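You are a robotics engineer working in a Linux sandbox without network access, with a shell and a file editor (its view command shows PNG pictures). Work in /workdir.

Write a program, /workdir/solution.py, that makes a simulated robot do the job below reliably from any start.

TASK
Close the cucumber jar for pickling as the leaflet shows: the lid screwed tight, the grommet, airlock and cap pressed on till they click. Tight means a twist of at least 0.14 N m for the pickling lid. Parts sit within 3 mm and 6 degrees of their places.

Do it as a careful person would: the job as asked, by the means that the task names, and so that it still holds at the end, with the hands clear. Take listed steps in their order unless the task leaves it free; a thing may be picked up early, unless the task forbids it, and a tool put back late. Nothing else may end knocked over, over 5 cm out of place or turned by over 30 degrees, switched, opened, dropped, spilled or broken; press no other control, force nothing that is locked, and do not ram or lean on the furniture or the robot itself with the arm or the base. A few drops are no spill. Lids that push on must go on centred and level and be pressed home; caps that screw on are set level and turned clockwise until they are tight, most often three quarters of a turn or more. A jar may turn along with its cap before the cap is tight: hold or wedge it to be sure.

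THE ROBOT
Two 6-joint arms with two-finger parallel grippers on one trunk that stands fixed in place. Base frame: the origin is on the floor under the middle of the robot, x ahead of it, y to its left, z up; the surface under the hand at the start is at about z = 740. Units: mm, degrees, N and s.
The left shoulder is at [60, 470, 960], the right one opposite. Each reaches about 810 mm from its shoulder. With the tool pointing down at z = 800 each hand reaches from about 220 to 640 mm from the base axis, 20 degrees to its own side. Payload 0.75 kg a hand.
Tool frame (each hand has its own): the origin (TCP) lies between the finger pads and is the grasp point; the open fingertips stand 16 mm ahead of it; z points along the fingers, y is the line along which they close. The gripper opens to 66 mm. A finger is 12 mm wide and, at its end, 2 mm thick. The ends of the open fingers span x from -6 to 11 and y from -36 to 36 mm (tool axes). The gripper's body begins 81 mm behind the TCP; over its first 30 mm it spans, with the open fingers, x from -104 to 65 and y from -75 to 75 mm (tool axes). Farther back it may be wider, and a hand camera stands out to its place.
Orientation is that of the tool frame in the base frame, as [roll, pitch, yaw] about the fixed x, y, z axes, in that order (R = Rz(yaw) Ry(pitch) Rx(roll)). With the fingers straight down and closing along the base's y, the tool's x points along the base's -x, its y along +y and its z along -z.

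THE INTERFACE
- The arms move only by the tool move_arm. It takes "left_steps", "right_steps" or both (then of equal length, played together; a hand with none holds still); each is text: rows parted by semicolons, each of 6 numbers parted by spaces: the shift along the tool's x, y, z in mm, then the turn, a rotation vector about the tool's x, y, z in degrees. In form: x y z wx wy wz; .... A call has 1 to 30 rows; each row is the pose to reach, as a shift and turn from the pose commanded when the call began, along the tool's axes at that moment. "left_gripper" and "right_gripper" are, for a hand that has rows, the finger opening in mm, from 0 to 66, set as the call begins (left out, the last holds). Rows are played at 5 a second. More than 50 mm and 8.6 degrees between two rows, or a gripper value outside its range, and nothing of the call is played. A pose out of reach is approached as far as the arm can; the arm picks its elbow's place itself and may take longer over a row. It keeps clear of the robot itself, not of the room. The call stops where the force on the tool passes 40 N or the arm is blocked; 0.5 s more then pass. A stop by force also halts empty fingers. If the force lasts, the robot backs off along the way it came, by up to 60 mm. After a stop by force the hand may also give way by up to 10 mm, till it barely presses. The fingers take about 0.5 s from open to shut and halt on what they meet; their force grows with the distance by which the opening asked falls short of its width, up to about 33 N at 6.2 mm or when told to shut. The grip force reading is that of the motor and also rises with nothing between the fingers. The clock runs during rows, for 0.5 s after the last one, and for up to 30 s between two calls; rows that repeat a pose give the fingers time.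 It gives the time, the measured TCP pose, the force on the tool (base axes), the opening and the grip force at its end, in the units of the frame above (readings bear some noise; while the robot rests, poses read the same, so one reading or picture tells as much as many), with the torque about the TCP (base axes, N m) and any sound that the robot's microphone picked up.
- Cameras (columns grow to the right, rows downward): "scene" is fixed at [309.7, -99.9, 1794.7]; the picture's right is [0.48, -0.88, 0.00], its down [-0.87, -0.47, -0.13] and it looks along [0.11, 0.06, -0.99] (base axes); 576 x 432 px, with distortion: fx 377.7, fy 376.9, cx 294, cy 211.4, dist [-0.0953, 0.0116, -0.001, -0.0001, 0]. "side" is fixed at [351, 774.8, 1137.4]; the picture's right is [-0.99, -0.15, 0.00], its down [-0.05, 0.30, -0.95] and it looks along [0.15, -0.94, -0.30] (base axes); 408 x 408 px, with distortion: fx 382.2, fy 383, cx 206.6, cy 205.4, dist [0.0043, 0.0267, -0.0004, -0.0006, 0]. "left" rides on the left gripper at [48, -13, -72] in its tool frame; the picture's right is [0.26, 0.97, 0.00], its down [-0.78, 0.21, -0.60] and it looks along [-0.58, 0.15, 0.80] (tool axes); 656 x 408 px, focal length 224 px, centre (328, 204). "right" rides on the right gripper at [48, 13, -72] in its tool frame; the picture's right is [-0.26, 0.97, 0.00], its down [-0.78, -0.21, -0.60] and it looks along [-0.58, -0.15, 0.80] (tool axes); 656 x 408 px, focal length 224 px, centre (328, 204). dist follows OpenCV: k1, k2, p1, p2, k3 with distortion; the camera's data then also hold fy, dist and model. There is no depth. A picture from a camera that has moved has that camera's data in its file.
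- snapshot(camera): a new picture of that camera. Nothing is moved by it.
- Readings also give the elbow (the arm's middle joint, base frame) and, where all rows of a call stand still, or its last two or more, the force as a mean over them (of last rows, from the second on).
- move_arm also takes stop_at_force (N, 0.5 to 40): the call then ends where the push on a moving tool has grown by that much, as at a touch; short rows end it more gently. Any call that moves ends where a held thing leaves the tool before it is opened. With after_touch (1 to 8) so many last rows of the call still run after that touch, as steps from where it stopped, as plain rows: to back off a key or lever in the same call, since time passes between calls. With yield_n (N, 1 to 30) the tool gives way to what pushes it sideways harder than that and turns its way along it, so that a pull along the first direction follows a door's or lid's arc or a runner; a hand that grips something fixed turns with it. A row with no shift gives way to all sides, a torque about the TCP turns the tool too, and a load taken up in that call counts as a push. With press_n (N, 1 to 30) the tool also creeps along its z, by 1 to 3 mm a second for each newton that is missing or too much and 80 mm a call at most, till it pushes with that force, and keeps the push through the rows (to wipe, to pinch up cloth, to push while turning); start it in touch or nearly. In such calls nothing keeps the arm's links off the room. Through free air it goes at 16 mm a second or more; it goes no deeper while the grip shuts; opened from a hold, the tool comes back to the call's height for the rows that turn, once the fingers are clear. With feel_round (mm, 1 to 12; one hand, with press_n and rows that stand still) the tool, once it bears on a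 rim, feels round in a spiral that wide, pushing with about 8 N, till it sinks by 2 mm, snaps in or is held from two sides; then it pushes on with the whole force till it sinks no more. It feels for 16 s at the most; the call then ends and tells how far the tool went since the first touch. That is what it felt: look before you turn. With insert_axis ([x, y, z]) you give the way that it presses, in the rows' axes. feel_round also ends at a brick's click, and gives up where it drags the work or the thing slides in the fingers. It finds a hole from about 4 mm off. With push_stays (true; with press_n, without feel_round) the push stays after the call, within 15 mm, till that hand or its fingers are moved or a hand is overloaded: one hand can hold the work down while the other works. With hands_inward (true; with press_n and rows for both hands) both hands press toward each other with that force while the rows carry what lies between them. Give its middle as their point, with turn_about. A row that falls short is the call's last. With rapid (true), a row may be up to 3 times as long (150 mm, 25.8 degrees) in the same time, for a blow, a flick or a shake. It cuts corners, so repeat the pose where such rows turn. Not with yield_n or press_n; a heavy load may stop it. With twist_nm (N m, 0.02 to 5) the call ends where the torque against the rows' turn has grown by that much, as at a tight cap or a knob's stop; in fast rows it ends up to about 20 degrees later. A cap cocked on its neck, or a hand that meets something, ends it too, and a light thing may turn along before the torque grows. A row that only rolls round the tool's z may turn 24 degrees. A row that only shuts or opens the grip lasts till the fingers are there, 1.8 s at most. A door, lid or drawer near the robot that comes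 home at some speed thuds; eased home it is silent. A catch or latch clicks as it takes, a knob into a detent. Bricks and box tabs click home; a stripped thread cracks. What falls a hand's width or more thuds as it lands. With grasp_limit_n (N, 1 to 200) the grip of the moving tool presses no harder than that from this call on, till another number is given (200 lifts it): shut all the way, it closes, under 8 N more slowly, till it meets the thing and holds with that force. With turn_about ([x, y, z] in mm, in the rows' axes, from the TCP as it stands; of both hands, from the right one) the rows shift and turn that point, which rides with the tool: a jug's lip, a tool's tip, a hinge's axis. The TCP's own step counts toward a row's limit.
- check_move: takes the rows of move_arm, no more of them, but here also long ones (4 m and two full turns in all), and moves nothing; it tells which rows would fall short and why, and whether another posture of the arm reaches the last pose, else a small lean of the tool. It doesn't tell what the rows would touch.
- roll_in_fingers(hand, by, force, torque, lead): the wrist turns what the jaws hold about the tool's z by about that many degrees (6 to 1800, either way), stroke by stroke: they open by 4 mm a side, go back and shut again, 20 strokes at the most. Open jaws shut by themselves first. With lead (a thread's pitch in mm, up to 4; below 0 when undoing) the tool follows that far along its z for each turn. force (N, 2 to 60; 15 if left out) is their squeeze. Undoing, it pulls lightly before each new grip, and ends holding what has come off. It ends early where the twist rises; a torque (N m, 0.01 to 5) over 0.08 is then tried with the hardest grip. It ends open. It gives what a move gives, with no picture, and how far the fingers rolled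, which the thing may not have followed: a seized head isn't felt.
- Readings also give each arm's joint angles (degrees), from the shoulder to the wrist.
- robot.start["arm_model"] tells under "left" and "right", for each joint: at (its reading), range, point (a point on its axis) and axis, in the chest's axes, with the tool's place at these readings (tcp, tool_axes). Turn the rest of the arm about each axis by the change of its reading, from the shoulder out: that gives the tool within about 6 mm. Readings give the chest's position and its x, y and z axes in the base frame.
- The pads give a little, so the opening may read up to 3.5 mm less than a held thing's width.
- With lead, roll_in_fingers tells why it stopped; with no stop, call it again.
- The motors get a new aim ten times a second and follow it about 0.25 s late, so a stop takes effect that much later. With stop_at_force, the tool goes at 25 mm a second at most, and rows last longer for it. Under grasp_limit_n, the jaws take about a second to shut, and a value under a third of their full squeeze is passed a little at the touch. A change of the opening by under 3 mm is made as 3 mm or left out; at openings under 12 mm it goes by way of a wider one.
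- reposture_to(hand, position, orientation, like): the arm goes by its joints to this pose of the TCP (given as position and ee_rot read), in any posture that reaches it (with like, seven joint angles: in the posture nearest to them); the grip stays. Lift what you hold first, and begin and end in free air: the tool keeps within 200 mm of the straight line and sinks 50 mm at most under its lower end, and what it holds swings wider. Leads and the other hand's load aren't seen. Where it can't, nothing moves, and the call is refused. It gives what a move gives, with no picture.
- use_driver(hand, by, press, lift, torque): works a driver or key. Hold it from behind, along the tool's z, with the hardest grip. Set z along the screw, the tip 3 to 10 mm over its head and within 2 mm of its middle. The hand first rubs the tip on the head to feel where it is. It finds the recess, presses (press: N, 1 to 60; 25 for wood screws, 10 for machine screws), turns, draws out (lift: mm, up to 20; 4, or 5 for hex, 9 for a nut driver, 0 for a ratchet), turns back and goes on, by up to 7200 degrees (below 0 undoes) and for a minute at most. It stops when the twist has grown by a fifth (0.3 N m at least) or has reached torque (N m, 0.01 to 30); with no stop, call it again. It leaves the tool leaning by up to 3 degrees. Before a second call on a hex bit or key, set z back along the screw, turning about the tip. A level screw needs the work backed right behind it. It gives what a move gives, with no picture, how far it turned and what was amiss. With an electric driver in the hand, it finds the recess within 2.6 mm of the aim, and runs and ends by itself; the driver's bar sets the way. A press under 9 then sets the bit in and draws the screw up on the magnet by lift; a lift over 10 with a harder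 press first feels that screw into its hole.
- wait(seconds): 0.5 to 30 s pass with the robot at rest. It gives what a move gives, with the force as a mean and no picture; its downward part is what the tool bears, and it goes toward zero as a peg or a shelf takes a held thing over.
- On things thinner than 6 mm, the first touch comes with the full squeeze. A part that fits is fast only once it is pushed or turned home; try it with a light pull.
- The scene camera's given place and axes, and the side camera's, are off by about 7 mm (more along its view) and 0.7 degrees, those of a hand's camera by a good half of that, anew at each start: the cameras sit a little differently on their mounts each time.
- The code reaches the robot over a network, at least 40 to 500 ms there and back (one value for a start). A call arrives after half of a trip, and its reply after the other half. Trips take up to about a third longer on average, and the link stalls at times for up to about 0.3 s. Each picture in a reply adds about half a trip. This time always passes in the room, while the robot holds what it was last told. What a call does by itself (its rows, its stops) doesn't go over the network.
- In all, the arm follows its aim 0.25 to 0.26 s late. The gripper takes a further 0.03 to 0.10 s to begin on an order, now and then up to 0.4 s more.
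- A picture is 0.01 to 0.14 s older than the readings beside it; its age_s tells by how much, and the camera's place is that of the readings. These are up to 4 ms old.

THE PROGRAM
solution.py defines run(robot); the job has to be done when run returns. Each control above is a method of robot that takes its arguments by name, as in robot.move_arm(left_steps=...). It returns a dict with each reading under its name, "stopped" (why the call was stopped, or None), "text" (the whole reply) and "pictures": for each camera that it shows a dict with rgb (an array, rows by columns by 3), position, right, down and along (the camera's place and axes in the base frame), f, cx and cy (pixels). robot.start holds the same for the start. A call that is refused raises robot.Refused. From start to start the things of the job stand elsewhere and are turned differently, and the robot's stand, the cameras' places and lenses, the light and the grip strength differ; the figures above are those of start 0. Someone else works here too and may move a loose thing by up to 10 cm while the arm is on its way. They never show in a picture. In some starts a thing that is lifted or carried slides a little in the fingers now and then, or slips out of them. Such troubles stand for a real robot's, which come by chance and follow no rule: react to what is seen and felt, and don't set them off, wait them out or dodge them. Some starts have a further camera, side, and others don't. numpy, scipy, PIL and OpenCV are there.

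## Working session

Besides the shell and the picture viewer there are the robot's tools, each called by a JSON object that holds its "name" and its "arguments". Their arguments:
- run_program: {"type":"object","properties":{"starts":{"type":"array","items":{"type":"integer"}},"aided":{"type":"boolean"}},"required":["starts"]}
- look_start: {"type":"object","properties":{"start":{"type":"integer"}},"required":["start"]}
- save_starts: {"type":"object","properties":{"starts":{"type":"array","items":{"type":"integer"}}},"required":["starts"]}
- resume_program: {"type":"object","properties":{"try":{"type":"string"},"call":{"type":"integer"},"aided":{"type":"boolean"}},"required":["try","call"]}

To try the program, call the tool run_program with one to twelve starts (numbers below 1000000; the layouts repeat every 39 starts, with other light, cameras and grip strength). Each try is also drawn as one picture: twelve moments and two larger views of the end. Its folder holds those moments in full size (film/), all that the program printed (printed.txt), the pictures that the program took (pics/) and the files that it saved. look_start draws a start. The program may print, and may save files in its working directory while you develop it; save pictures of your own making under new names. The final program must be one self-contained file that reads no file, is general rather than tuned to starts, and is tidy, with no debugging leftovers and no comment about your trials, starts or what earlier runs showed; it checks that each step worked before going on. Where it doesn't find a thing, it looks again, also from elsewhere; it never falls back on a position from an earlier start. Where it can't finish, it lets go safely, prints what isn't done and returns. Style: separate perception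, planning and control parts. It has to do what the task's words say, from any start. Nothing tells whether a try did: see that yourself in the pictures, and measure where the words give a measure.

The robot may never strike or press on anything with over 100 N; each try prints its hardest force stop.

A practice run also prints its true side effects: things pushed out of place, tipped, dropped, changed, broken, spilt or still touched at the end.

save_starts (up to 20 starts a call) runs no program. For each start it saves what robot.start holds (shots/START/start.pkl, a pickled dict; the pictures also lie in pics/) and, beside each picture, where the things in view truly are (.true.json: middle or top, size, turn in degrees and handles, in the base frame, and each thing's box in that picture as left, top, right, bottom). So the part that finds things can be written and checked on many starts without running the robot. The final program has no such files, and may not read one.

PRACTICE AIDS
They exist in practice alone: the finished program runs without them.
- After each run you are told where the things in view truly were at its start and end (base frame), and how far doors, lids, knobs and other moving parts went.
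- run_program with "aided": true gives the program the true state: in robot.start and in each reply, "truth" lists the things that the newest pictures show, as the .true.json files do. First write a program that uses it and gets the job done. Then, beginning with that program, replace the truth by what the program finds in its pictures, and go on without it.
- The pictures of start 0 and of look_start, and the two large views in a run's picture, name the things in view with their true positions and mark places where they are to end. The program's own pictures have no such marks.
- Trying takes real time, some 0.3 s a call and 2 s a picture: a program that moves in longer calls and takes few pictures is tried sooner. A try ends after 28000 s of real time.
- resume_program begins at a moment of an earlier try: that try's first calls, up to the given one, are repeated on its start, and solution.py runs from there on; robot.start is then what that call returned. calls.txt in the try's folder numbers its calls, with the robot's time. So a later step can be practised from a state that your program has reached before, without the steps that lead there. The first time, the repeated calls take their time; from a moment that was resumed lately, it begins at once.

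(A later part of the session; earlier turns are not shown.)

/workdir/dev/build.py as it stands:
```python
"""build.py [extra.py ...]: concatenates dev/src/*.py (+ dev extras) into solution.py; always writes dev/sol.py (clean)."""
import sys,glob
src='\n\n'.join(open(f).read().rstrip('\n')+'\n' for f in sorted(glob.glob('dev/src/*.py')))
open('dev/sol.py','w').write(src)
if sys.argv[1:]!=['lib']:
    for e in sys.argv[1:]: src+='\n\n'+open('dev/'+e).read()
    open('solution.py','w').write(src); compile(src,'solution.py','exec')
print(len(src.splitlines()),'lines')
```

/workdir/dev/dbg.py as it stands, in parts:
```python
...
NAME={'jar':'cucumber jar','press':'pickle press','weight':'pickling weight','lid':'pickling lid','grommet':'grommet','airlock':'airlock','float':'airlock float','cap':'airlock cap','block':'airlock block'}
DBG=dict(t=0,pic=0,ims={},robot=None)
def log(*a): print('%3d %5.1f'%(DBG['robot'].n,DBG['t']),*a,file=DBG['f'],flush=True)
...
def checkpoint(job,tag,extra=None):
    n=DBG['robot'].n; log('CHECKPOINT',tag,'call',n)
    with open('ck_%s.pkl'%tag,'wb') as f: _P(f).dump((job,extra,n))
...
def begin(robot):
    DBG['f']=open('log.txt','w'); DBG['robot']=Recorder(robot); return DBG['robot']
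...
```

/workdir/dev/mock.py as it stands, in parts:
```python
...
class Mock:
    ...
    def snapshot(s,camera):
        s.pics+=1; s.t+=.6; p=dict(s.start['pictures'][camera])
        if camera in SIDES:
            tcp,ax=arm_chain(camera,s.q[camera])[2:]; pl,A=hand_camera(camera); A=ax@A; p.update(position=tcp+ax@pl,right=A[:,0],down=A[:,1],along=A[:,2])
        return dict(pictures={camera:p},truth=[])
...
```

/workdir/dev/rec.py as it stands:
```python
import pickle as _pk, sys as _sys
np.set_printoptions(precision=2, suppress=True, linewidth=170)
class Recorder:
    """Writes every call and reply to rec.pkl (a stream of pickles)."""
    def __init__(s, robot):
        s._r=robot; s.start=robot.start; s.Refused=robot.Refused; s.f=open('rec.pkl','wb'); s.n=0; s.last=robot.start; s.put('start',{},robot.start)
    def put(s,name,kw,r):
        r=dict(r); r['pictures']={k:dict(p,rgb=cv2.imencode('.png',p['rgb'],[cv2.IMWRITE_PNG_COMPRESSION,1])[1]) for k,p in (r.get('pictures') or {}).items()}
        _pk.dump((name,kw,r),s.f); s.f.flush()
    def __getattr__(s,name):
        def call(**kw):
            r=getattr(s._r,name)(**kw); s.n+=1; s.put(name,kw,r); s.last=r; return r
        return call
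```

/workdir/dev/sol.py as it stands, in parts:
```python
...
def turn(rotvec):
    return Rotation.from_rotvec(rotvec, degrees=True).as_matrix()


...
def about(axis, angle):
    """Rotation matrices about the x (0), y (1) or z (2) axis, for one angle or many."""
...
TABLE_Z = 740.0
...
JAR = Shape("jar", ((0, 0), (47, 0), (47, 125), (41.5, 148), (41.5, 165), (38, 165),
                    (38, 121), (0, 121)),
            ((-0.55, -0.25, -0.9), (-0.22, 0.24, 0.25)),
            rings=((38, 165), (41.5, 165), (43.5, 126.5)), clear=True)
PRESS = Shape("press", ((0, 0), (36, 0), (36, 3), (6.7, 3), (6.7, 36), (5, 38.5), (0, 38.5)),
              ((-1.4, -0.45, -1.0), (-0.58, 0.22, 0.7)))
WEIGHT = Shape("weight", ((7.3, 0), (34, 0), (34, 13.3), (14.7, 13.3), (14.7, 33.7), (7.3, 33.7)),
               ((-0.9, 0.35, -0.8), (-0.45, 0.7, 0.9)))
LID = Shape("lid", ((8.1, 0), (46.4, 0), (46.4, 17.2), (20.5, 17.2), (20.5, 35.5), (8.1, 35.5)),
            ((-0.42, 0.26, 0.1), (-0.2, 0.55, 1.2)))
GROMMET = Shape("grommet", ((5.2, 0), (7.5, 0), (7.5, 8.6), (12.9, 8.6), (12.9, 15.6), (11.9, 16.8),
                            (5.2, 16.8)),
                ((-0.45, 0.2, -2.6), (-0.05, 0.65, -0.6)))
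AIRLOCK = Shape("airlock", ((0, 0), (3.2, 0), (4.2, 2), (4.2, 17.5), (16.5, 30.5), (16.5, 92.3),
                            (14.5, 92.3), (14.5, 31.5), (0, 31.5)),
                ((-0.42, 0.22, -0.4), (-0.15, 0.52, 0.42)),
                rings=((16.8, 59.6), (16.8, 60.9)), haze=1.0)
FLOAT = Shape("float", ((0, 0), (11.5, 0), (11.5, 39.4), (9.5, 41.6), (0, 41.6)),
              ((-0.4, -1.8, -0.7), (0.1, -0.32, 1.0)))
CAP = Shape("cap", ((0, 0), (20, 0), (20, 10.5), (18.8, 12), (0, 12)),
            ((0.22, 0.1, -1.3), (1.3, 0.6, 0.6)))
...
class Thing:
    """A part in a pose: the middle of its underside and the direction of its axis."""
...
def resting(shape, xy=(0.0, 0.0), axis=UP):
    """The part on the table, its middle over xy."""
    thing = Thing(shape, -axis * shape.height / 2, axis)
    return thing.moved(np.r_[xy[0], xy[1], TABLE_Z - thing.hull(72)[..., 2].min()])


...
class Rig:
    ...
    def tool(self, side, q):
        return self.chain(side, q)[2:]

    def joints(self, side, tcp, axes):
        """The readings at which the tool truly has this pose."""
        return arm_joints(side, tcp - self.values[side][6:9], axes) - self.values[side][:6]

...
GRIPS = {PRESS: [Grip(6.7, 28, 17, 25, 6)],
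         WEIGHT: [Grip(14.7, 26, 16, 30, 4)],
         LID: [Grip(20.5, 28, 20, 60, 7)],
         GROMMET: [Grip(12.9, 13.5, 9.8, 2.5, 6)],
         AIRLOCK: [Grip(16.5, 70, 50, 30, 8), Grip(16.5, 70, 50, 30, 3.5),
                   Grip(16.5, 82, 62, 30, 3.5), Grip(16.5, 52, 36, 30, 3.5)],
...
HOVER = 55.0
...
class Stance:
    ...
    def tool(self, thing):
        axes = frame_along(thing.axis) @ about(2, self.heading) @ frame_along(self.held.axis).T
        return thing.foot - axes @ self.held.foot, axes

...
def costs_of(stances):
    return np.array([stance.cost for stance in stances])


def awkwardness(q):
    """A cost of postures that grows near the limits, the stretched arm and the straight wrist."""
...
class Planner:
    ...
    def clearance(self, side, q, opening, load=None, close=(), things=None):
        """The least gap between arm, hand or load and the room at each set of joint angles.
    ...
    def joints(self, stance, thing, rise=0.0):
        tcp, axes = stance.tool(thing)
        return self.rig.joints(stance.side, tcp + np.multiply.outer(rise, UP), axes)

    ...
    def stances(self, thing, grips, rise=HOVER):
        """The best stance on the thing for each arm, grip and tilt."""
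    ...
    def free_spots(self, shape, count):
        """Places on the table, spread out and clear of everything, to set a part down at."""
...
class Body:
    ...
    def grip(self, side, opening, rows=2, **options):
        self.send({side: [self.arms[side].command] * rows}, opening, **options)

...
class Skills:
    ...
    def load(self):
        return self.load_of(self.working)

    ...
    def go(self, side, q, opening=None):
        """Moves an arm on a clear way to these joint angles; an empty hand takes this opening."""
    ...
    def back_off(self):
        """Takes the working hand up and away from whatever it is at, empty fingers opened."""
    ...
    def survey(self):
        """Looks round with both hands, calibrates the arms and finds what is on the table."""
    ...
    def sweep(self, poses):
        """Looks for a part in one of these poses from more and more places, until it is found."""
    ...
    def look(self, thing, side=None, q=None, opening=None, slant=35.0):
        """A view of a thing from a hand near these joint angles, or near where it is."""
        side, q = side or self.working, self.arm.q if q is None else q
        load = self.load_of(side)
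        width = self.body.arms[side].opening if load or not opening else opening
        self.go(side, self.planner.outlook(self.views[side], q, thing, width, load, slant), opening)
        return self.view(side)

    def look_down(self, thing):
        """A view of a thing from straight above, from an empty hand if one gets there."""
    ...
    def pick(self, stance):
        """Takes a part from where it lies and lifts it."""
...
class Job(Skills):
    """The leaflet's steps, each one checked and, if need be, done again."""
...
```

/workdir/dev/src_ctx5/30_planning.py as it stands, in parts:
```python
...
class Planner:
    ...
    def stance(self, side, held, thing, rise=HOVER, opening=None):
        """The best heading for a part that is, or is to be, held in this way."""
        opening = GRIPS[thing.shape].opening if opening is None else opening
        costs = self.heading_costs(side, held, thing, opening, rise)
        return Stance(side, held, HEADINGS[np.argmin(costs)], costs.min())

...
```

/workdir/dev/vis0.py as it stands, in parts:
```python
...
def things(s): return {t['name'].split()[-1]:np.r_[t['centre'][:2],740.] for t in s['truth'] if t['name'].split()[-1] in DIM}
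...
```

{"name": "resume_program", "arguments": {"try": "022_start9", "call": 368, "aided": true}}

```text
start 9: the program ran to its end; ended at 500 s after 13 calls; force stops 0; side effects: none; picture: runs/024_start9/film.png
truly, at the start (base frame, mm): cucumber jar middle [337.0, -137.0, 822.0], turned -139.0 degrees; pickle press middle [362.0, 14.0, 759.0], turned -112.0 degrees; pickling weight middle [294.0, 165.0, 757.0], turned -97.0 degrees; airlock float middle [515.0, -36.0, 761.0], turned 72.0 degrees; pickling lid middle [443.0, 184.0, 758.0], turned -95.0 degrees; grommet middle [462.0, -65.0, 748.0], turned 57.0 degrees; airlock middle [486.0, -164.0, 757.0], turned 76.0 degrees; airlock cap middle [292.0, -326.0, 746.0], turned -105.0 degrees; airlock block middle [450.0, -250.0, 754.0], turned -90.0 degrees; pickling leaflet middle [715.0, -76.0, 873.0], turned -98.0 degrees
truly, at the end (base frame, mm): cucumber jar middle [337.0, -138.0, 822.0], turned -139.0 degrees; pickling weight middle [338.0, -137.0, 883.0], turned -113.0 degrees; airlock float middle [515.0, -36.0, 761.0], turned 72.0 degrees; pickling lid middle [337.0, -138.0, 909.0], turned 99.0 degrees; grommet middle [337.0, -138.0, 928.0], turned 97.0 degrees; airlock middle [486.0, -164.0, 757.0], turned 76.0 degrees; airlock cap middle [292.0, -326.0, 746.0], turned -105.0 degrees; airlock block middle [450.0, -250.0, 754.0], turned -90.0 degrees; pickling leaflet middle [715.0, -76.0, 873.0], turned -98.0 degrees; pinwheel middle [300.0, 806.0, 755.0], turned 11.0 degrees
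```

```bash
cd /workdir && cut -c1-150 runs/023_start9/log.txt; cut -c1-150 runs/024_start9/log.txt
```

```text
  0   0.0 PRESS_HOME
  1 330.4   mv r 7 p [ 339.3 -137.   975. ] F [ 2.5  2.4 -0.3] tz -0.03 g 18.9 0.0  
  1 330.4 TRUTH  grommet [338.0, -138.0, 932.0] tilt 21 |
  2 331.4   mv r 2 p [ 338.5 -137.7  965.2] F [2.1 3.1 1.4] tz -0.07 g 15.7 0.1  
  2 331.4 TRUTH  grommet [338.0, -138.0, 932.0] tilt 21 |
  3 332.5   mv r 2 p [ 339.4 -137.3  962.3] F [1.7 0.9 1.7] tz 0.02 g 15.7 0.1  
  3 332.5 TRUTH  grommet [338.0, -138.0, 932.0] tilt 21 |
  3 332.5     off [ 0.2 -0.   7.7]
  4 333.5   mv r 2 p [ 338.5 -137.3  958.5] F [0.9 2.5 0.9] tz -0.07 g 15.7 0.0  
  4 333.5 TRUTH  grommet [338.0, -138.0, 932.0] tilt 20 |
  4 333.5     off [-0.9  0.2  3.9]
  5 334.6   mv r 2 p [ 339.7 -138.   955.2] F [0.1 1.1 2.1] tz -0.09 g 15.7 0.1  
  5 334.6 TRUTH  grommet [337.0, -138.0, 929.0] tilt 0 |
  5 334.6     off [ 0.5 -0.6  0.6]
  6 335.7   mv r 2 p [ 339.4 -138.1  953. ] F [-2.8 -1.9  4.7] tz -0.04 g 15.7 0.0  
  6 335.7 TRUTH  grommet [337.0, -138.0, 929.0] tilt 0 |
  6 335.7     off [ 0.1 -0.8 -1.6]
  7 336.7   mv r 2 p [ 339.8 -137.7  952.8] F [-2.7 -3.6  9.9] tz -0.04 g 15.7 0.0  
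  7 336.7 TRUTH  grommet [337.0, -137.0, 929.0] tilt 0 |
  7 336.7     off [ 0.4 -0.3 -1.8]
  8 338.2   mv r 4 p [ 339.8 -137.9  952.6] F [ 0.6 -0.1 12. ] tz -0.01 g 15.7 0.2  
  8 338.2 TRUTH  grommet [337.0, -137.0, 929.0] tilt 1 |
  9 339.7   mv r 4 p [ 339.9 -138.2  952.1] F [ 0.3  0.6 16.1] tz -0.02 g 15.7 0.0  {'heard': 'snap'}
  9 339.7 TRUTH  grommet [337.0, -138.0, 928.0] tilt 0 |
 10 341.0   mv r 3 p [ 339.8 -138.1  952.1] F [0.4 0.5 1.2] tz -0.03 g 15.7 0.2  
 10 341.0 TRUTH  grommet [337.0, -138.0, 928.0] tilt 0 |
 11 342.2   mv r 3 p [ 340.  -138.9  988.8] F [ 0.   0.  -2.5] tz 0.07 g 15.7 0.0  
 11 342.2 TRUTH  grommet [337.0, -138.0, 928.0] tilt 0 |
 11 342.2 INSPECT
 12 343.3   mv r 2 p [ 340.4 -138.2  990. ] F [ 0.6  1.6 -0.5] tz 0.02 g 49.7 0.1  
 12 343.3 TRUTH  grommet [337.0, -138.0, 928.0] tilt 0 |
 13 343.3     fit p13 lid 0.80/0.70/1.00 d [ 0.5  0.  -0.2] 0.0 deg foot [ 340.5 -134.9  891.5] 
 13 343.3     fit p13 grommet 0.91/1.00/0.73 d [ 0.3  0.5 -0.9] 2.7 deg foot [ 340.8 -134.4  919.6] 
 13 343.3 END
  0   0.0 PRESS_HOME
  1 484.6   mv r 7 p [ 338.7 -135.4  979. ] F [1.5 1.6 0.3] tz -0.06 g 22.0 0.0  
  1 484.6 TRUTH  grommet [339.0, -138.0, 934.0] tilt 30 |
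  2 485.9   mv r 3 p [ 339.1 -137.8  964.7] F [0.4 1.1 2.1] tz -0.06 g 15.7 0.1  
  2 485.9 TRUTH  grommet [339.0, -138.0, 934.0] tilt 30 |
  3 486.9   mv r 2 p [ 339.6 -137.6  962.6] F [-0.7 -1.6  5.7] tz -0.03 g 15.7 0.1  
  3 486.9 TRUTH  grommet [339.0, -138.0, 934.0] tilt 30 |
  3 486.9     off [ 0.2 -0.4  8. ]
  4 488.4   mv r 4 p [ 339.8 -137.7  962.1] F [ 1.   0.8 12.6] tz -0.07 g 15.7 0.1  
  4 488.4 TRUTH  grommet [338.0, -138.0, 933.0] tilt 27 |
  5 489.8   mv r 4 p [ 338.1 -142.1  952.7] F [ 0.  -0.4  6.1] tz -0.02 g 15.7 0.4  
  5 489.8 TRUTH  grommet [337.0, -138.0, 929.0] tilt 4 |
  6 491.3   mv r 4 p [ 338.3 -142.1  952.5] F [ 0.7  0.1 10.3] tz 0.01 g 15.7 0.1  
  6 491.3 TRUTH  grommet [337.0, -137.0, 929.0] tilt 5 |
  7 492.8   mv r 4 p [ 338.3 -142.2  952.5] F [ 0.7 -0.8 12.7] tz 0.04 g 15.7 0.7  
  7 492.8 TRUTH  grommet [337.0, -137.0, 929.0] tilt 5 |
  8 494.2   mv r 4 p [ 338.3 -142.2  952.5] F [ 0.6 -0.7 15.5] tz 0.0 g 15.7 0.4  
  8 494.2 TRUTH  grommet [337.0, -138.0, 929.0] tilt 5 |
  9 495.7   mv r 4 p [ 338.5 -141.8  952.2] F [ 0.7  1.  17.2] tz 0.02 g 16.1 0.4  {'heard': 'snap'}
  9 495.7 TRUTH  grommet [337.0, -138.0, 928.0] tilt 0 |
 10 497.0   mv r 3 p [ 338.4 -141.6  952.2] F [0.4 0.4 1.2] tz -0.03 g 15.7 0.3  
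 10 497.0 TRUTH  grommet [337.0, -138.0, 928.0] tilt 0 |
 11 498.2   mv r 3 p [ 340.4 -139.7  988.6] F [-0.4 -0.2 -1.8] tz 0.04 g 15.7 0.1  
 11 498.2 TRUTH  grommet [337.0, -138.0, 928.0] tilt 0 |
 11 498.2 INSPECT
 12 499.3   mv r 2 p [ 340.3 -139.7  989.8] F [ 0.4 -0.1 -0.2] tz 0.02 g 50.0 0.0  
 12 499.3 TRUTH  grommet [337.0, -138.0, 928.0] tilt 0 |
 13 499.3     fit p13 lid 0.74/0.70/1.00 d [ 0.2 -0.1 -0.1] 0.0 deg foot [ 340.2 -135.   891.6] 
 13 499.3     fit p13 grommet 0.92/1.00/0.97 d [ 0.3  0.7 -0.9] 3.0 deg foot [ 340.5 -134.4  919.6] 
 13 499.3 END
```

```bash
cd /workdir; cat > dev/exp.py <<'E'
def true_of(name):
    r=DBG['robot'].snapshot(camera='scene')
    return next((t for t in r.get('truth') or [] if t['name']==NAME[name]),None)
def run(robot):
    r=begin(robot); job=Job(r); job.survey(); w=job.world
    seed=int(abs(robot.start['left_position'][0])*10); rnd=np.random.default_rng(seed); wild=seed%2
    log('WILD',wild); checkpoint(job,'survey')
    for shape in (GROMMET,FLOAT,CAP,PRESS,WEIGHT,AIRLOCK,LID):
        if wild and shape in (AIRLOCK,LID): continue
        try:
            thing=w.things[shape]; st=job.planner.stances(thing,GRIPS[shape][:1]); stance=st[np.argmin(costs_of(st))]
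            job.pick(stance); side=stance.side; tcp,axes=job.tool(); spot=job.planner.free_spots(shape,3); spot=min(spot,key=lambda s:np.linalg.norm(s-tcp[:2]))
            for _ in range(200):
                lean=rnd.uniform(55,85) if wild else rnd.uniform(0,25); h=rnd.uniform(90,160) if wild else rnd.uniform(40,150)
                A=turn(lean*about(2,rnd.uniform(0,360))[:,0])@axes; q=job.rig.joints(side,np.r_[spot,TABLE_Z+h+20],A)
                if np.isfinite(awkwardness(q)) and awkwardness(q)<8 and job.planner.clearance(side,q[None],50,job.load)[0]>15: break
            job.go(side,q); job.hold=None; job.body.grip(side,60,8); t=true_of(shape.name)
            log('DROP',shape.name,'lean %.0f h %.0f'%(lean,h),'->',t and (t['tilt'],t['yaw'],t['centre'],'moved %.0f'%np.linalg.norm(np.array(t['centre'][:2])-spot)))
            if t:
                w.put(resting(shape,t['centre'])); job.back_off(); job.look_down(w.things[shape]); log('PIC down',shape.name)
                st=job.planner.stances(w.things[shape],GRIPS[shape][:1]); stance=st[np.argmin(costs_of(st))]
                job.look(w.things[shape],stance.side,job.planner.joints(stance,w.things[shape],HOVER+10),40); log('PIC near',shape.name)
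        except Trouble: pass
    try: job.sweep([Thing(JAR,np.array([0,0,2000.]))])
    except Exception as e: log('E',e)
    checkpoint(job,'end'); log('END')
E
python3 dev/build.py rec.py dbg.py exp.py; python3 - <<'E'
import pickle
for n in range(16,39): print(n,int(abs(pickle.load(open(f'/workdir/shots/{n}/start.pkl','rb'))['left_position'][0])*10)%2,end=' | ')
E
```

```text
2294 lines
16 1 | 17 1 | 18 1 | 19 1 | 20 0 | 21 0 | 22 1 | 23 1 | 24 0 | 25 1 | 26 0 | 27 1 | 28 1 | 29 0 | 30 1 | 31 1 | 32 1 | 33 0 | 34 0 | 35 1 | 36 1 | 37 1 | 38 0 | 
```

{"name": "run_program", "arguments": {"starts": [16,17,18,19,20,21,24,26], "aided": true}}

```text
start 16: the program ran to its end; ended at 275 s after 133 calls; force stops 0; side effects: none; picture: runs/025_start16/film.png
truly, at the start (base frame, mm): cucumber jar middle [238.0, -20.0, 822.0], turned 137.0 degrees; pickle press middle [307.0, -182.0, 759.0], turned 17.0 degrees; pickling weight middle [377.0, 169.0, 757.0], turned 86.0 degrees; airlock float middle [513.0, -253.0, 761.0], turned -60.0 degrees; pickling lid middle [494.0, -98.0, 758.0], turned -114.0 degrees; grommet middle [203.0, -198.0, 748.0], turned 81.0 degrees; airlock middle [340.0, -434.0, 757.0], turned -130.0 degrees; airlock cap middle [366.0, -334.0, 746.0], turned 67.0 degrees; airlock block middle [400.0, -250.0, 754.0], turned -90.0 degrees; pickling leaflet middle [696.0, -96.0, 873.0], turned -89.0 degrees
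truly, at the end (base frame, mm):

start 17: the program ran to its end; ended at 182 s after 106 calls; force stops 0; side effects: none; picture: runs/025_start17/film.png
truly, at the start (base frame, mm): cucumber jar middle [360.0, -140.0, 822.0], turned 70.0 degrees; pickle press middle [322.0, -275.0, 759.0], turned -79.0 degrees; pickling weight middle [385.0, 85.0, 757.0], turned 113.0 degrees; airlock float middle [544.0, -178.0, 761.0], turned 108.0 degrees; pickling lid middle [505.0, -75.0, 758.0], turned 42.0 degrees; grommet middle [574.0, -412.0, 748.0], turned 140.0 degrees; airlock middle [476.0, -267.0, 757.0], turned -118.0 degrees; airlock cap middle [291.0, -386.0, 746.0], turned -120.0 degrees; airlock block middle [450.0, -350.0, 754.0], turned -90.0 degrees; pickling leaflet middle [723.0, -202.0, 873.0], turned -88.0 degrees
truly, at the end (base frame, mm): cucumber jar middle [360.0, -140.0, 822.0], turned 70.0 degrees; pickle press middle [495.0, -154.0, 757.0], turned 152.0 degrees; pickling weight middle [463.0, 14.0, 763.0], turned 106.0 degrees; airlock float middle [544.0, -178.0, 761.0], turned 108.0 degrees; pickling lid middle [505.0, -76.0, 758.0], turned 42.0 degrees; grommet middle [573.0, -412.0, 748.0], turned 139.0 degrees; airlock middle [476.0, -267.0, 757.0], turned -118.0 degrees; airlock cap middle [506.0, -9.0, 746.0], turned 9.0 degrees; pinwheel middle [300.0, 706.0, 755.0], turned 11.0 degrees; pinwheel middle [380.0, 706.0, 755.0], turned -100.0 degrees; pinwheel middle [460.0, 706.0, 755.0], turned 8.0 degrees; airlock block middle [450.0, -350.0, 754.0], turned -90.0 degrees; baking sheet middle [380.0, 745.0, 744.0], turned -90.0 degrees; pinwheel middle [380.0, 784.0, 755.0], turned 94.0 degrees

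start 18: the program ran to its end; ended at 229 s after 136 calls; force stops 0; side effects: pk grommet is still touched; picture: runs/025_start18/film.png
truly, at the start (base frame, mm): cucumber jar middle [335.0, -132.0, 822.0], turned 168.0 degrees; pickle press middle [335.0, 269.0, 759.0], turned 107.0 degrees; pickling weight middle [292.0, 129.0, 757.0], turned 132.0 degrees; airlock float middle [298.0, -251.0, 761.0], turned -55.0 degrees; pickling lid middle [406.0, 112.0, 758.0], turned -84.0 degrees; grommet middle [300.0, 36.0, 748.0], turned -20.0 degrees; airlock middle [425.0, -392.0, 757.0], turned -123.0 degrees; airlock cap middle [418.0, -481.0, 746.0], turned -2.0 degrees; airlock block middle [400.0, -250.0, 754.0], turned -90.0 degrees; pickling leaflet middle [621.0, -46.0, 873.0], turned -91.0 degrees
truly, at the end (base frame, mm): cucumber jar middle [335.0, -132.0, 822.0], turned 168.0 degrees; pickle press middle [349.0, 221.0, 759.0], turned 97.0 degrees; pickling weight middle [411.0, -41.0, 757.0], turned 133.0 degrees; airlock float middle [195.0, -1.0, 751.0], turned -91.0 degrees; pickling lid middle [406.0, 112.0, 758.0], turned -84.0 degrees; grommet middle [44.0, -86.0, 152.0], turned -17.0 degrees; airlock middle [425.0, -392.0, 757.0], turned -123.0 degrees; airlock cap middle [503.0, 62.0, 746.0], turned -101.0 degrees

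start 19: the program ran to its end; ended at 245 s after 135 calls; force stops 0; side effects: none; picture: runs/025_start19/film.png
truly, at the start (base frame, mm): cucumber jar middle [487.0, -190.0, 822.0], turned -77.0 degrees; pickle press middle [293.0, 35.0, 759.0], turned -71.0 degrees; pickling weight middle [409.0, 195.0, 757.0], turned 152.0 degrees; airlock float middle [340.0, -486.0, 761.0], turned 114.0 degrees; pickling lid middle [429.0, 17.0, 758.0], turned -13.0 degrees; grommet middle [333.0, -195.0, 748.0], turned 48.0 degrees; airlock middle [285.0, -109.0, 757.0], turned -136.0 degrees; airlock cap middle [365.0, -402.0, 746.0], turned -126.0 degrees; airlock block middle [450.0, -350.0, 754.0], turned -90.0 degrees
truly, at the end (base frame, mm): cucumber jar middle [487.0, -190.0, 823.0], turned -77.0 degrees; pickle press middle [356.0, 58.0, 759.0], turned 7.0 degrees; pickling weight middle [207.0, 191.0, 757.0], turned 138.0 degrees; airlock float middle [438.0, -113.0, 751.0], turned 36.0 degrees; pickling lid middle [436.0, 12.0, 758.0], turned -14.0 degrees; grommet middle [489.0, -108.0, 750.0], turned 113.0 degrees; airlock middle [285.0, -109.0, 757.0], turned -136.0 degrees; airlock cap middle [335.0, -78.0, 746.0], turned -162.0 degrees; pinwheel middle [300.0, 706.0, 755.0], turned 11.0 degrees; pinwheel middle [380.0, 706.0, 755.0], turned -100.0 degrees; pinwheel middle [460.0, 706.0, 755.0], turned 8.0 degrees; baking sheet middle [380.0, 745.0, 744.0], turned -90.0 degrees; airlock block middle [450.0, -350.0, 754.0], turned -90.0 degrees; pinwheel middle [380.0, 784.0, 755.0], turned 94.0 degrees

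start 20: the program ran to its end; ended at 202 s after 139 calls; force stops 1, the hardest at 40 N; side effects: none; picture: runs/025_start20/film.png
truly, at the start (base frame, mm): cucumber jar middle [449.0, -92.0, 822.0], turned 1.0 degrees; pickle press middle [329.0, 14.0, 759.0], turned -90.0 degrees; pickling weight middle [342.0, 157.0, 757.0], turned -172.0 degrees; airlock float middle [369.0, -307.0, 761.0], turned -23.0 degrees; pickling lid middle [471.0, 42.0, 758.0], turned -109.0 degrees; grommet middle [261.0, -311.0, 748.0], turned -17.0 degrees; airlock middle [334.0, -177.0, 757.0], turned -173.0 degrees; airlock cap middle [501.0, -282.0, 746.0], turned -6.0 degrees; airlock block middle [450.0, -200.0, 754.0], turned -90.0 degrees; pickling leaflet middle [685.0, -103.0, 873.0], turned -87.0 degrees
truly, at the end (base frame, mm): cucumber jar middle [449.0, -92.0, 823.0], turned 1.0 degrees; pickle press middle [325.0, 8.0, 759.0], turned -89.0 degrees; pickling weight middle [332.0, 140.0, 757.0], turned -174.0 degrees; airlock float middle [591.0, -350.0, 751.0], turned -41.0 degrees; pickling lid middle [437.0, 96.0, 758.0], turned -108.0 degrees; grommet middle [340.0, -84.0, 748.0], turned 82.0 degrees; airlock middle [316.0, -205.0, 757.0], turned 177.0 degrees; airlock cap middle [503.0, -282.0, 746.0], turned -8.0 degrees

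start 21: the program ran to its end; ended at 211 s after 135 calls; force stops 0; side effects: pk press on the floor; picture: runs/025_start21/film.png
truly, at the start (base frame, mm): cucumber jar middle [541.0, 197.0, 822.0], turned 72.0 degrees; pickle press middle [359.0, 27.0, 759.0], turned 177.0 degrees; pickling weight middle [486.0, 343.0, 757.0], turned -126.0 degrees; airlock float middle [640.0, 42.0, 761.0], turned 99.0 degrees; pickling lid middle [510.0, 40.0, 758.0], turned -34.0 degrees; grommet middle [397.0, -92.0, 748.0], turned -48.0 degrees; airlock middle [417.0, -260.0, 757.0], turned 145.0 degrees; airlock cap middle [313.0, -179.0, 746.0], turned 117.0 degrees; airlock block middle [500.0, -150.0, 754.0], turned -90.0 degrees
truly, at the end (base frame, mm):

start 24: the program ran to its end; ended at 224 s after 145 calls; force stops 0; side effects: none; picture: runs/025_start24/film.png
truly, at the start (base frame, mm): cucumber jar middle [297.0, -120.0, 822.0], turned 33.0 degrees; pickle press middle [257.0, 149.0, 759.0], turned -63.0 degrees; pickling weight middle [304.0, 347.0, 757.0], turned 130.0 degrees; airlock float middle [492.0, -81.0, 761.0], turned 32.0 degrees; pickling lid middle [450.0, 66.0, 758.0], turned 18.0 degrees; grommet middle [274.0, 39.0, 748.0], turned -41.0 degrees; airlock middle [401.0, -416.0, 757.0], turned 47.0 degrees; airlock cap middle [484.0, -231.0, 746.0], turned 82.0 degrees; airlock block middle [400.0, -250.0, 754.0], turned -90.0 degrees; pickling leaflet middle [676.0, -101.0, 873.0], turned -92.0 degrees
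truly, at the end (base frame, mm):

start 26: the program ran to its end; ended at 238 s after 143 calls; force stops 0; side effects: none; picture: runs/025_start26/film.png
truly, at the start (base frame, mm): cucumber jar middle [338.0, 306.0, 822.0], turned -80.0 degrees; pickle press middle [373.0, 134.0, 759.0], turned -51.0 degrees; pickling weight middle [497.0, 345.0, 757.0], turned 53.0 degrees; airlock float middle [562.0, -247.0, 761.0], turned -145.0 degrees; pickling lid middle [518.0, 134.0, 758.0], turned -80.0 degrees; grommet middle [526.0, -103.0, 748.0], turned 114.0 degrees; airlock middle [471.0, -35.0, 757.0], turned 111.0 degrees; airlock cap middle [356.0, -91.0, 746.0], turned 2.0 degrees; lantern roof middle [525.0, -900.0, 778.0], turned -90.0 degrees
truly, at the end (base frame, mm):
```

```bash
cd /workdir; for s in 16 17 18 19 20 21 24 26; do echo == $s; grep 'DROP\|TROUBLE\|WILD\|CRASH\| E ' runs/025_start$s/log.txt | cut -c1-150; done
```

```text
== 16
 17  26.6 WILD 1
 29  60.8 DROP grommet lean 74 h 97 -> (180, 80.0, [294.0, -68.0, 748.0], 'moved 81')
 46  99.1 DROP float lean 76 h 128 -> (89, 42.0, [411.0, -49.0, 751.0], 'moved 64')
 67 137.8 DROP cap lean 61 h 134 -> (180, 32.0, [551.0, 437.0, 746.0], 'moved 499')
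 91 186.8 DROP press lean 58 h 124 -> (0, 13.0, [407.0, 29.0, 759.0], 'moved 39')
110 227.2 DROP weight lean 67 h 147 -> None
133 273.4 TROUBLE the jar is nowhere to be seen
133 273.4 E the jar is nowhere to be seen
== 17
 17  20.1 WILD 1
 26  43.2 TROUBLE the arm did not get there: stopped in row 1 (right hand): the held thing left the tool; the commanded pose is now the measured one
 27  45.8 TROUBLE the grommet has slipped out of the fingers
 38  64.2 DROP cap lean 61 h 149 -> (180, 9.0, [498.0, -6.0, 746.0], 'moved 109')
 58 104.0 DROP press lean 61 h 148 -> (132, 152.0, [495.0, -154.0, 757.0], 'moved 170')
 77 136.4 DROP weight lean 80 h 111 -> (12, 106.0, [463.0, 14.0, 763.0], 'moved 97')
106 181.3 TROUBLE the jar is nowhere to be seen
106 181.3 E the jar is nowhere to be seen
== 18
 17  18.0 WILD 1
 32  49.5 DROP grommet lean 82 h 127 -> (90, -17.0, [44.0, -86.0, 152.0], 'moved 299')
 34  52.4 TROUBLE neither hand gets over the grommet
 46  76.7 DROP float lean 59 h 106 -> (90, -91.0, [195.0, -1.0, 751.0], 'moved 135')
 69 122.0 DROP cap lean 58 h 145 -> (0, -101.0, [503.0, 62.0, 746.0], 'moved 82')
 88 154.4 DROP press lean 72 h 154 -> (0, 97.0, [349.0, 221.0, 759.0], 'moved 19')
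106 179.4 DROP weight lean 68 h 119 -> (0, 133.0, [411.0, -41.0, 757.0], 'moved 101')
136 228.8 TROUBLE the jar is nowhere to be seen
136 228.8 E the jar is nowhere to be seen
== 19
 17  20.0 WILD 1
 28  47.3 DROP grommet lean 70 h 102 -> (56, 113.0, [489.0, -108.0, 750.0], 'moved 79')
 50  95.2 DROP float lean 82 h 139 -> (89, 36.0, [438.0, -113.0, 751.0], 'moved 31')
 67 129.8 DROP cap lean 67 h 157 -> (180, -149.0, [324.0, 18.0, 750.0], 'moved 46')
 88 170.8 DROP press lean 75 h 138 -> (0, 7.0, [356.0, 58.0, 759.0], 'moved 67')
106 199.1 DROP weight lean 58 h 146 -> (0, 138.0, [207.0, 191.0, 757.0], 'moved 183')
135 244.7 TROUBLE the jar is nowhere to be seen
135 244.7 E the jar is nowhere to be seen
== 20
 17  18.1 WILD 0
 28  44.1 DROP grommet lean 24 h 117 -> (0, 82.0, [340.0, -84.0, 748.0], 'moved 26')
 46  65.7 TROUBLE a pose is out of reach
 56  78.1 TROUBLE the hand has met something: stopped in row 2 (right hand): the force on the tool passed its limit at 40 N (the readings are from aft
 61  86.3 TROUBLE the press is not between the fingers
 74 108.2 DROP weight lean 2 h 46 -> (0, -174.0, [332.0, 140.0, 757.0], 'moved 2')
 92 133.4 DROP airlock lean 10 h 79 -> (91, 177.0, [316.0, -205.0, 757.0], 'moved 29')
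110 160.1 DROP lid lean 10 h 96 -> (0, -108.0, [437.0, 96.0, 758.0], 'moved 21')
139 200.9 TROUBLE the jar is nowhere to be seen
139 200.9 E the jar is nowhere to be seen
== 21
 17  17.9 WILD 0
 28  44.6 DROP grommet lean 16 h 53 -> None
 43  69.9 DROP float lean 18 h 49 -> None
 55  91.1 DROP cap lean 21 h 128 -> None
 72 115.6 DROP press lean 21 h 130 -> None
 84 133.0 DROP weight lean 2 h 90 -> None
 97 153.1 DROP airlock lean 6 h 139 -> None
112 177.0 DROP lid lean 3 h 43 -> None
135 210.1 TROUBLE the jar is nowhere to be seen
135 210.1 E the jar is nowhere to be seen
== 24
 17  18.6 WILD 0
 32  47.7 DROP grommet lean 15 h 90 -> (56, -151.0, [373.0, 149.0, 750.0], 'moved 99')
 55  86.6 DROP float lean 19 h 97 -> (89, 48.0, [454.0, -99.0, 751.0], 'moved 46')
 72 108.9 DROP cap lean 11 h 148 -> None
 86 131.4 DROP press lean 7 h 133 -> None
 98 148.1 DROP weight lean 19 h 134 -> None
110 168.8 DROP airlock lean 18 h 78 -> None
122 189.5 DROP lid lean 8 h 110 -> None
145 223.7 TROUBLE the jar is nowhere to be seen
145 223.7 E the jar is nowhere to be seen
== 26
 17  21.7 WILD 0
 32  54.0 DROP grommet lean 8 h 126 -> (56, 91.0, [566.0, 33.0, 750.0], 'moved 196')
 50  89.7 DROP float lean 12 h 64 -> (90, 39.0, [392.0, -206.0, 751.0], 'moved 67')
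 67 114.0 DROP cap lean 6 h 96 -> None
 80 136.2 DROP press lean 6 h 114 -> None
 96 158.9 DROP weight lean 4 h 79 -> None
108 180.0 DROP airlock lean 22 h 126 -> None
120 201.2 DROP lid lean 18 h 89 -> None
143 237.7 TROUBLE the jar is nowhere to be seen
143 237.7 E the jar is nowhere to be seen
```

```bash
cd /workdir && ls dev dev/src && wc -l dev/src/*.py
```

```text
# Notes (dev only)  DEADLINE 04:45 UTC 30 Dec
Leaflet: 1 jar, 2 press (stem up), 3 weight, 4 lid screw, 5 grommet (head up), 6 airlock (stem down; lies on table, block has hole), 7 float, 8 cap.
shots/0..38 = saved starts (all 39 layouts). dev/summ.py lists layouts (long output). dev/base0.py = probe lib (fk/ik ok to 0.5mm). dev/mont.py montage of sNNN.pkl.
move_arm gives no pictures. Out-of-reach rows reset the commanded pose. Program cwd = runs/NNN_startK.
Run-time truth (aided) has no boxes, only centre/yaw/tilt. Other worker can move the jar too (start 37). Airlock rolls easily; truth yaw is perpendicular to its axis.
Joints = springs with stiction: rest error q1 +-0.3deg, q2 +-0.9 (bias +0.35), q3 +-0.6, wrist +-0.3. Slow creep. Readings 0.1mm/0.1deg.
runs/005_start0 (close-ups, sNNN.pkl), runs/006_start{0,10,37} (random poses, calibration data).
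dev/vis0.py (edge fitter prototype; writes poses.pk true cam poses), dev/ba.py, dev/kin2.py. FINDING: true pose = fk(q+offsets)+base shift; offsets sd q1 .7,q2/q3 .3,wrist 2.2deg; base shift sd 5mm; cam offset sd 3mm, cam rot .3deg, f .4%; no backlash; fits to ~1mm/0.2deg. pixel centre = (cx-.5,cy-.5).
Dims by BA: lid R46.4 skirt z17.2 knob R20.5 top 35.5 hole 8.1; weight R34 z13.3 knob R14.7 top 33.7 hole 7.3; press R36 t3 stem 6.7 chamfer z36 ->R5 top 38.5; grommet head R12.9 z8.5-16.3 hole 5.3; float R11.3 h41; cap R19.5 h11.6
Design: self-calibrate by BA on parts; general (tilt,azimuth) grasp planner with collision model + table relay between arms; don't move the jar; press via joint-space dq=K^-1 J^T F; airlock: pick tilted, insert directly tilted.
runs/008_start0: s0-4 finger openings 66,50,34,18,0; s5-9 side views lid,weight,grommet,press,airlock; s10-19 gripper; s20-22 jar; s23 airlock. Stiffness Nm/rad ~ q1 86,q2 265,q3 120-150,q5 100 (dev/stiff.py). Plain Cartesian push gives 40-100% lateral force. Wrist singular near tilt 45 at table height (use |q4|<=90 branch).
dev:
act.py
ba.py
base0.py
build.py
ck.py
col.py
col2.py
dbg.py
ed.py
exp.py
exp_servo.py
exp_survey.py
fing.py
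kin.py
kin2.py
load.py
meas.py
mock.py
mont.py
pm.py
pnp.py
rec.py
replay.py
rig0.pkl
sol.py
sol_020.py
sol_021.py
src
src_ctx5
src_run020
src_run021
stiff.py
summ.py
t_bias.py
t_end.py
t_entry.py
t_fing.py
t_fits.py
t_hold.py
t_jar.py
t_joint.py
t_k.py
t_plan.py
t_prof.py
t_rings.py
t_rings2.py
t_rings3.py
t_stand.py
t_stem.py
t_survey.py
t_world.py
tr.py
vis0.py

dev/src:
10_geometry.py
15_parts.py
20_perception.py
25_world.py
30_planning.py
40_control.py
45_skills.py
50_job.py
   122 dev/src/10_geometry.py
   110 dev/src/15_parts.py
   515 dev/src/20_perception.py
   168 dev/src/25_world.py
   376 dev/src/30_planning.py
   199 dev/src/40_control.py
   330 dev/src/45_skills.py
   340 dev/src/50_job.py
  2160 total
```

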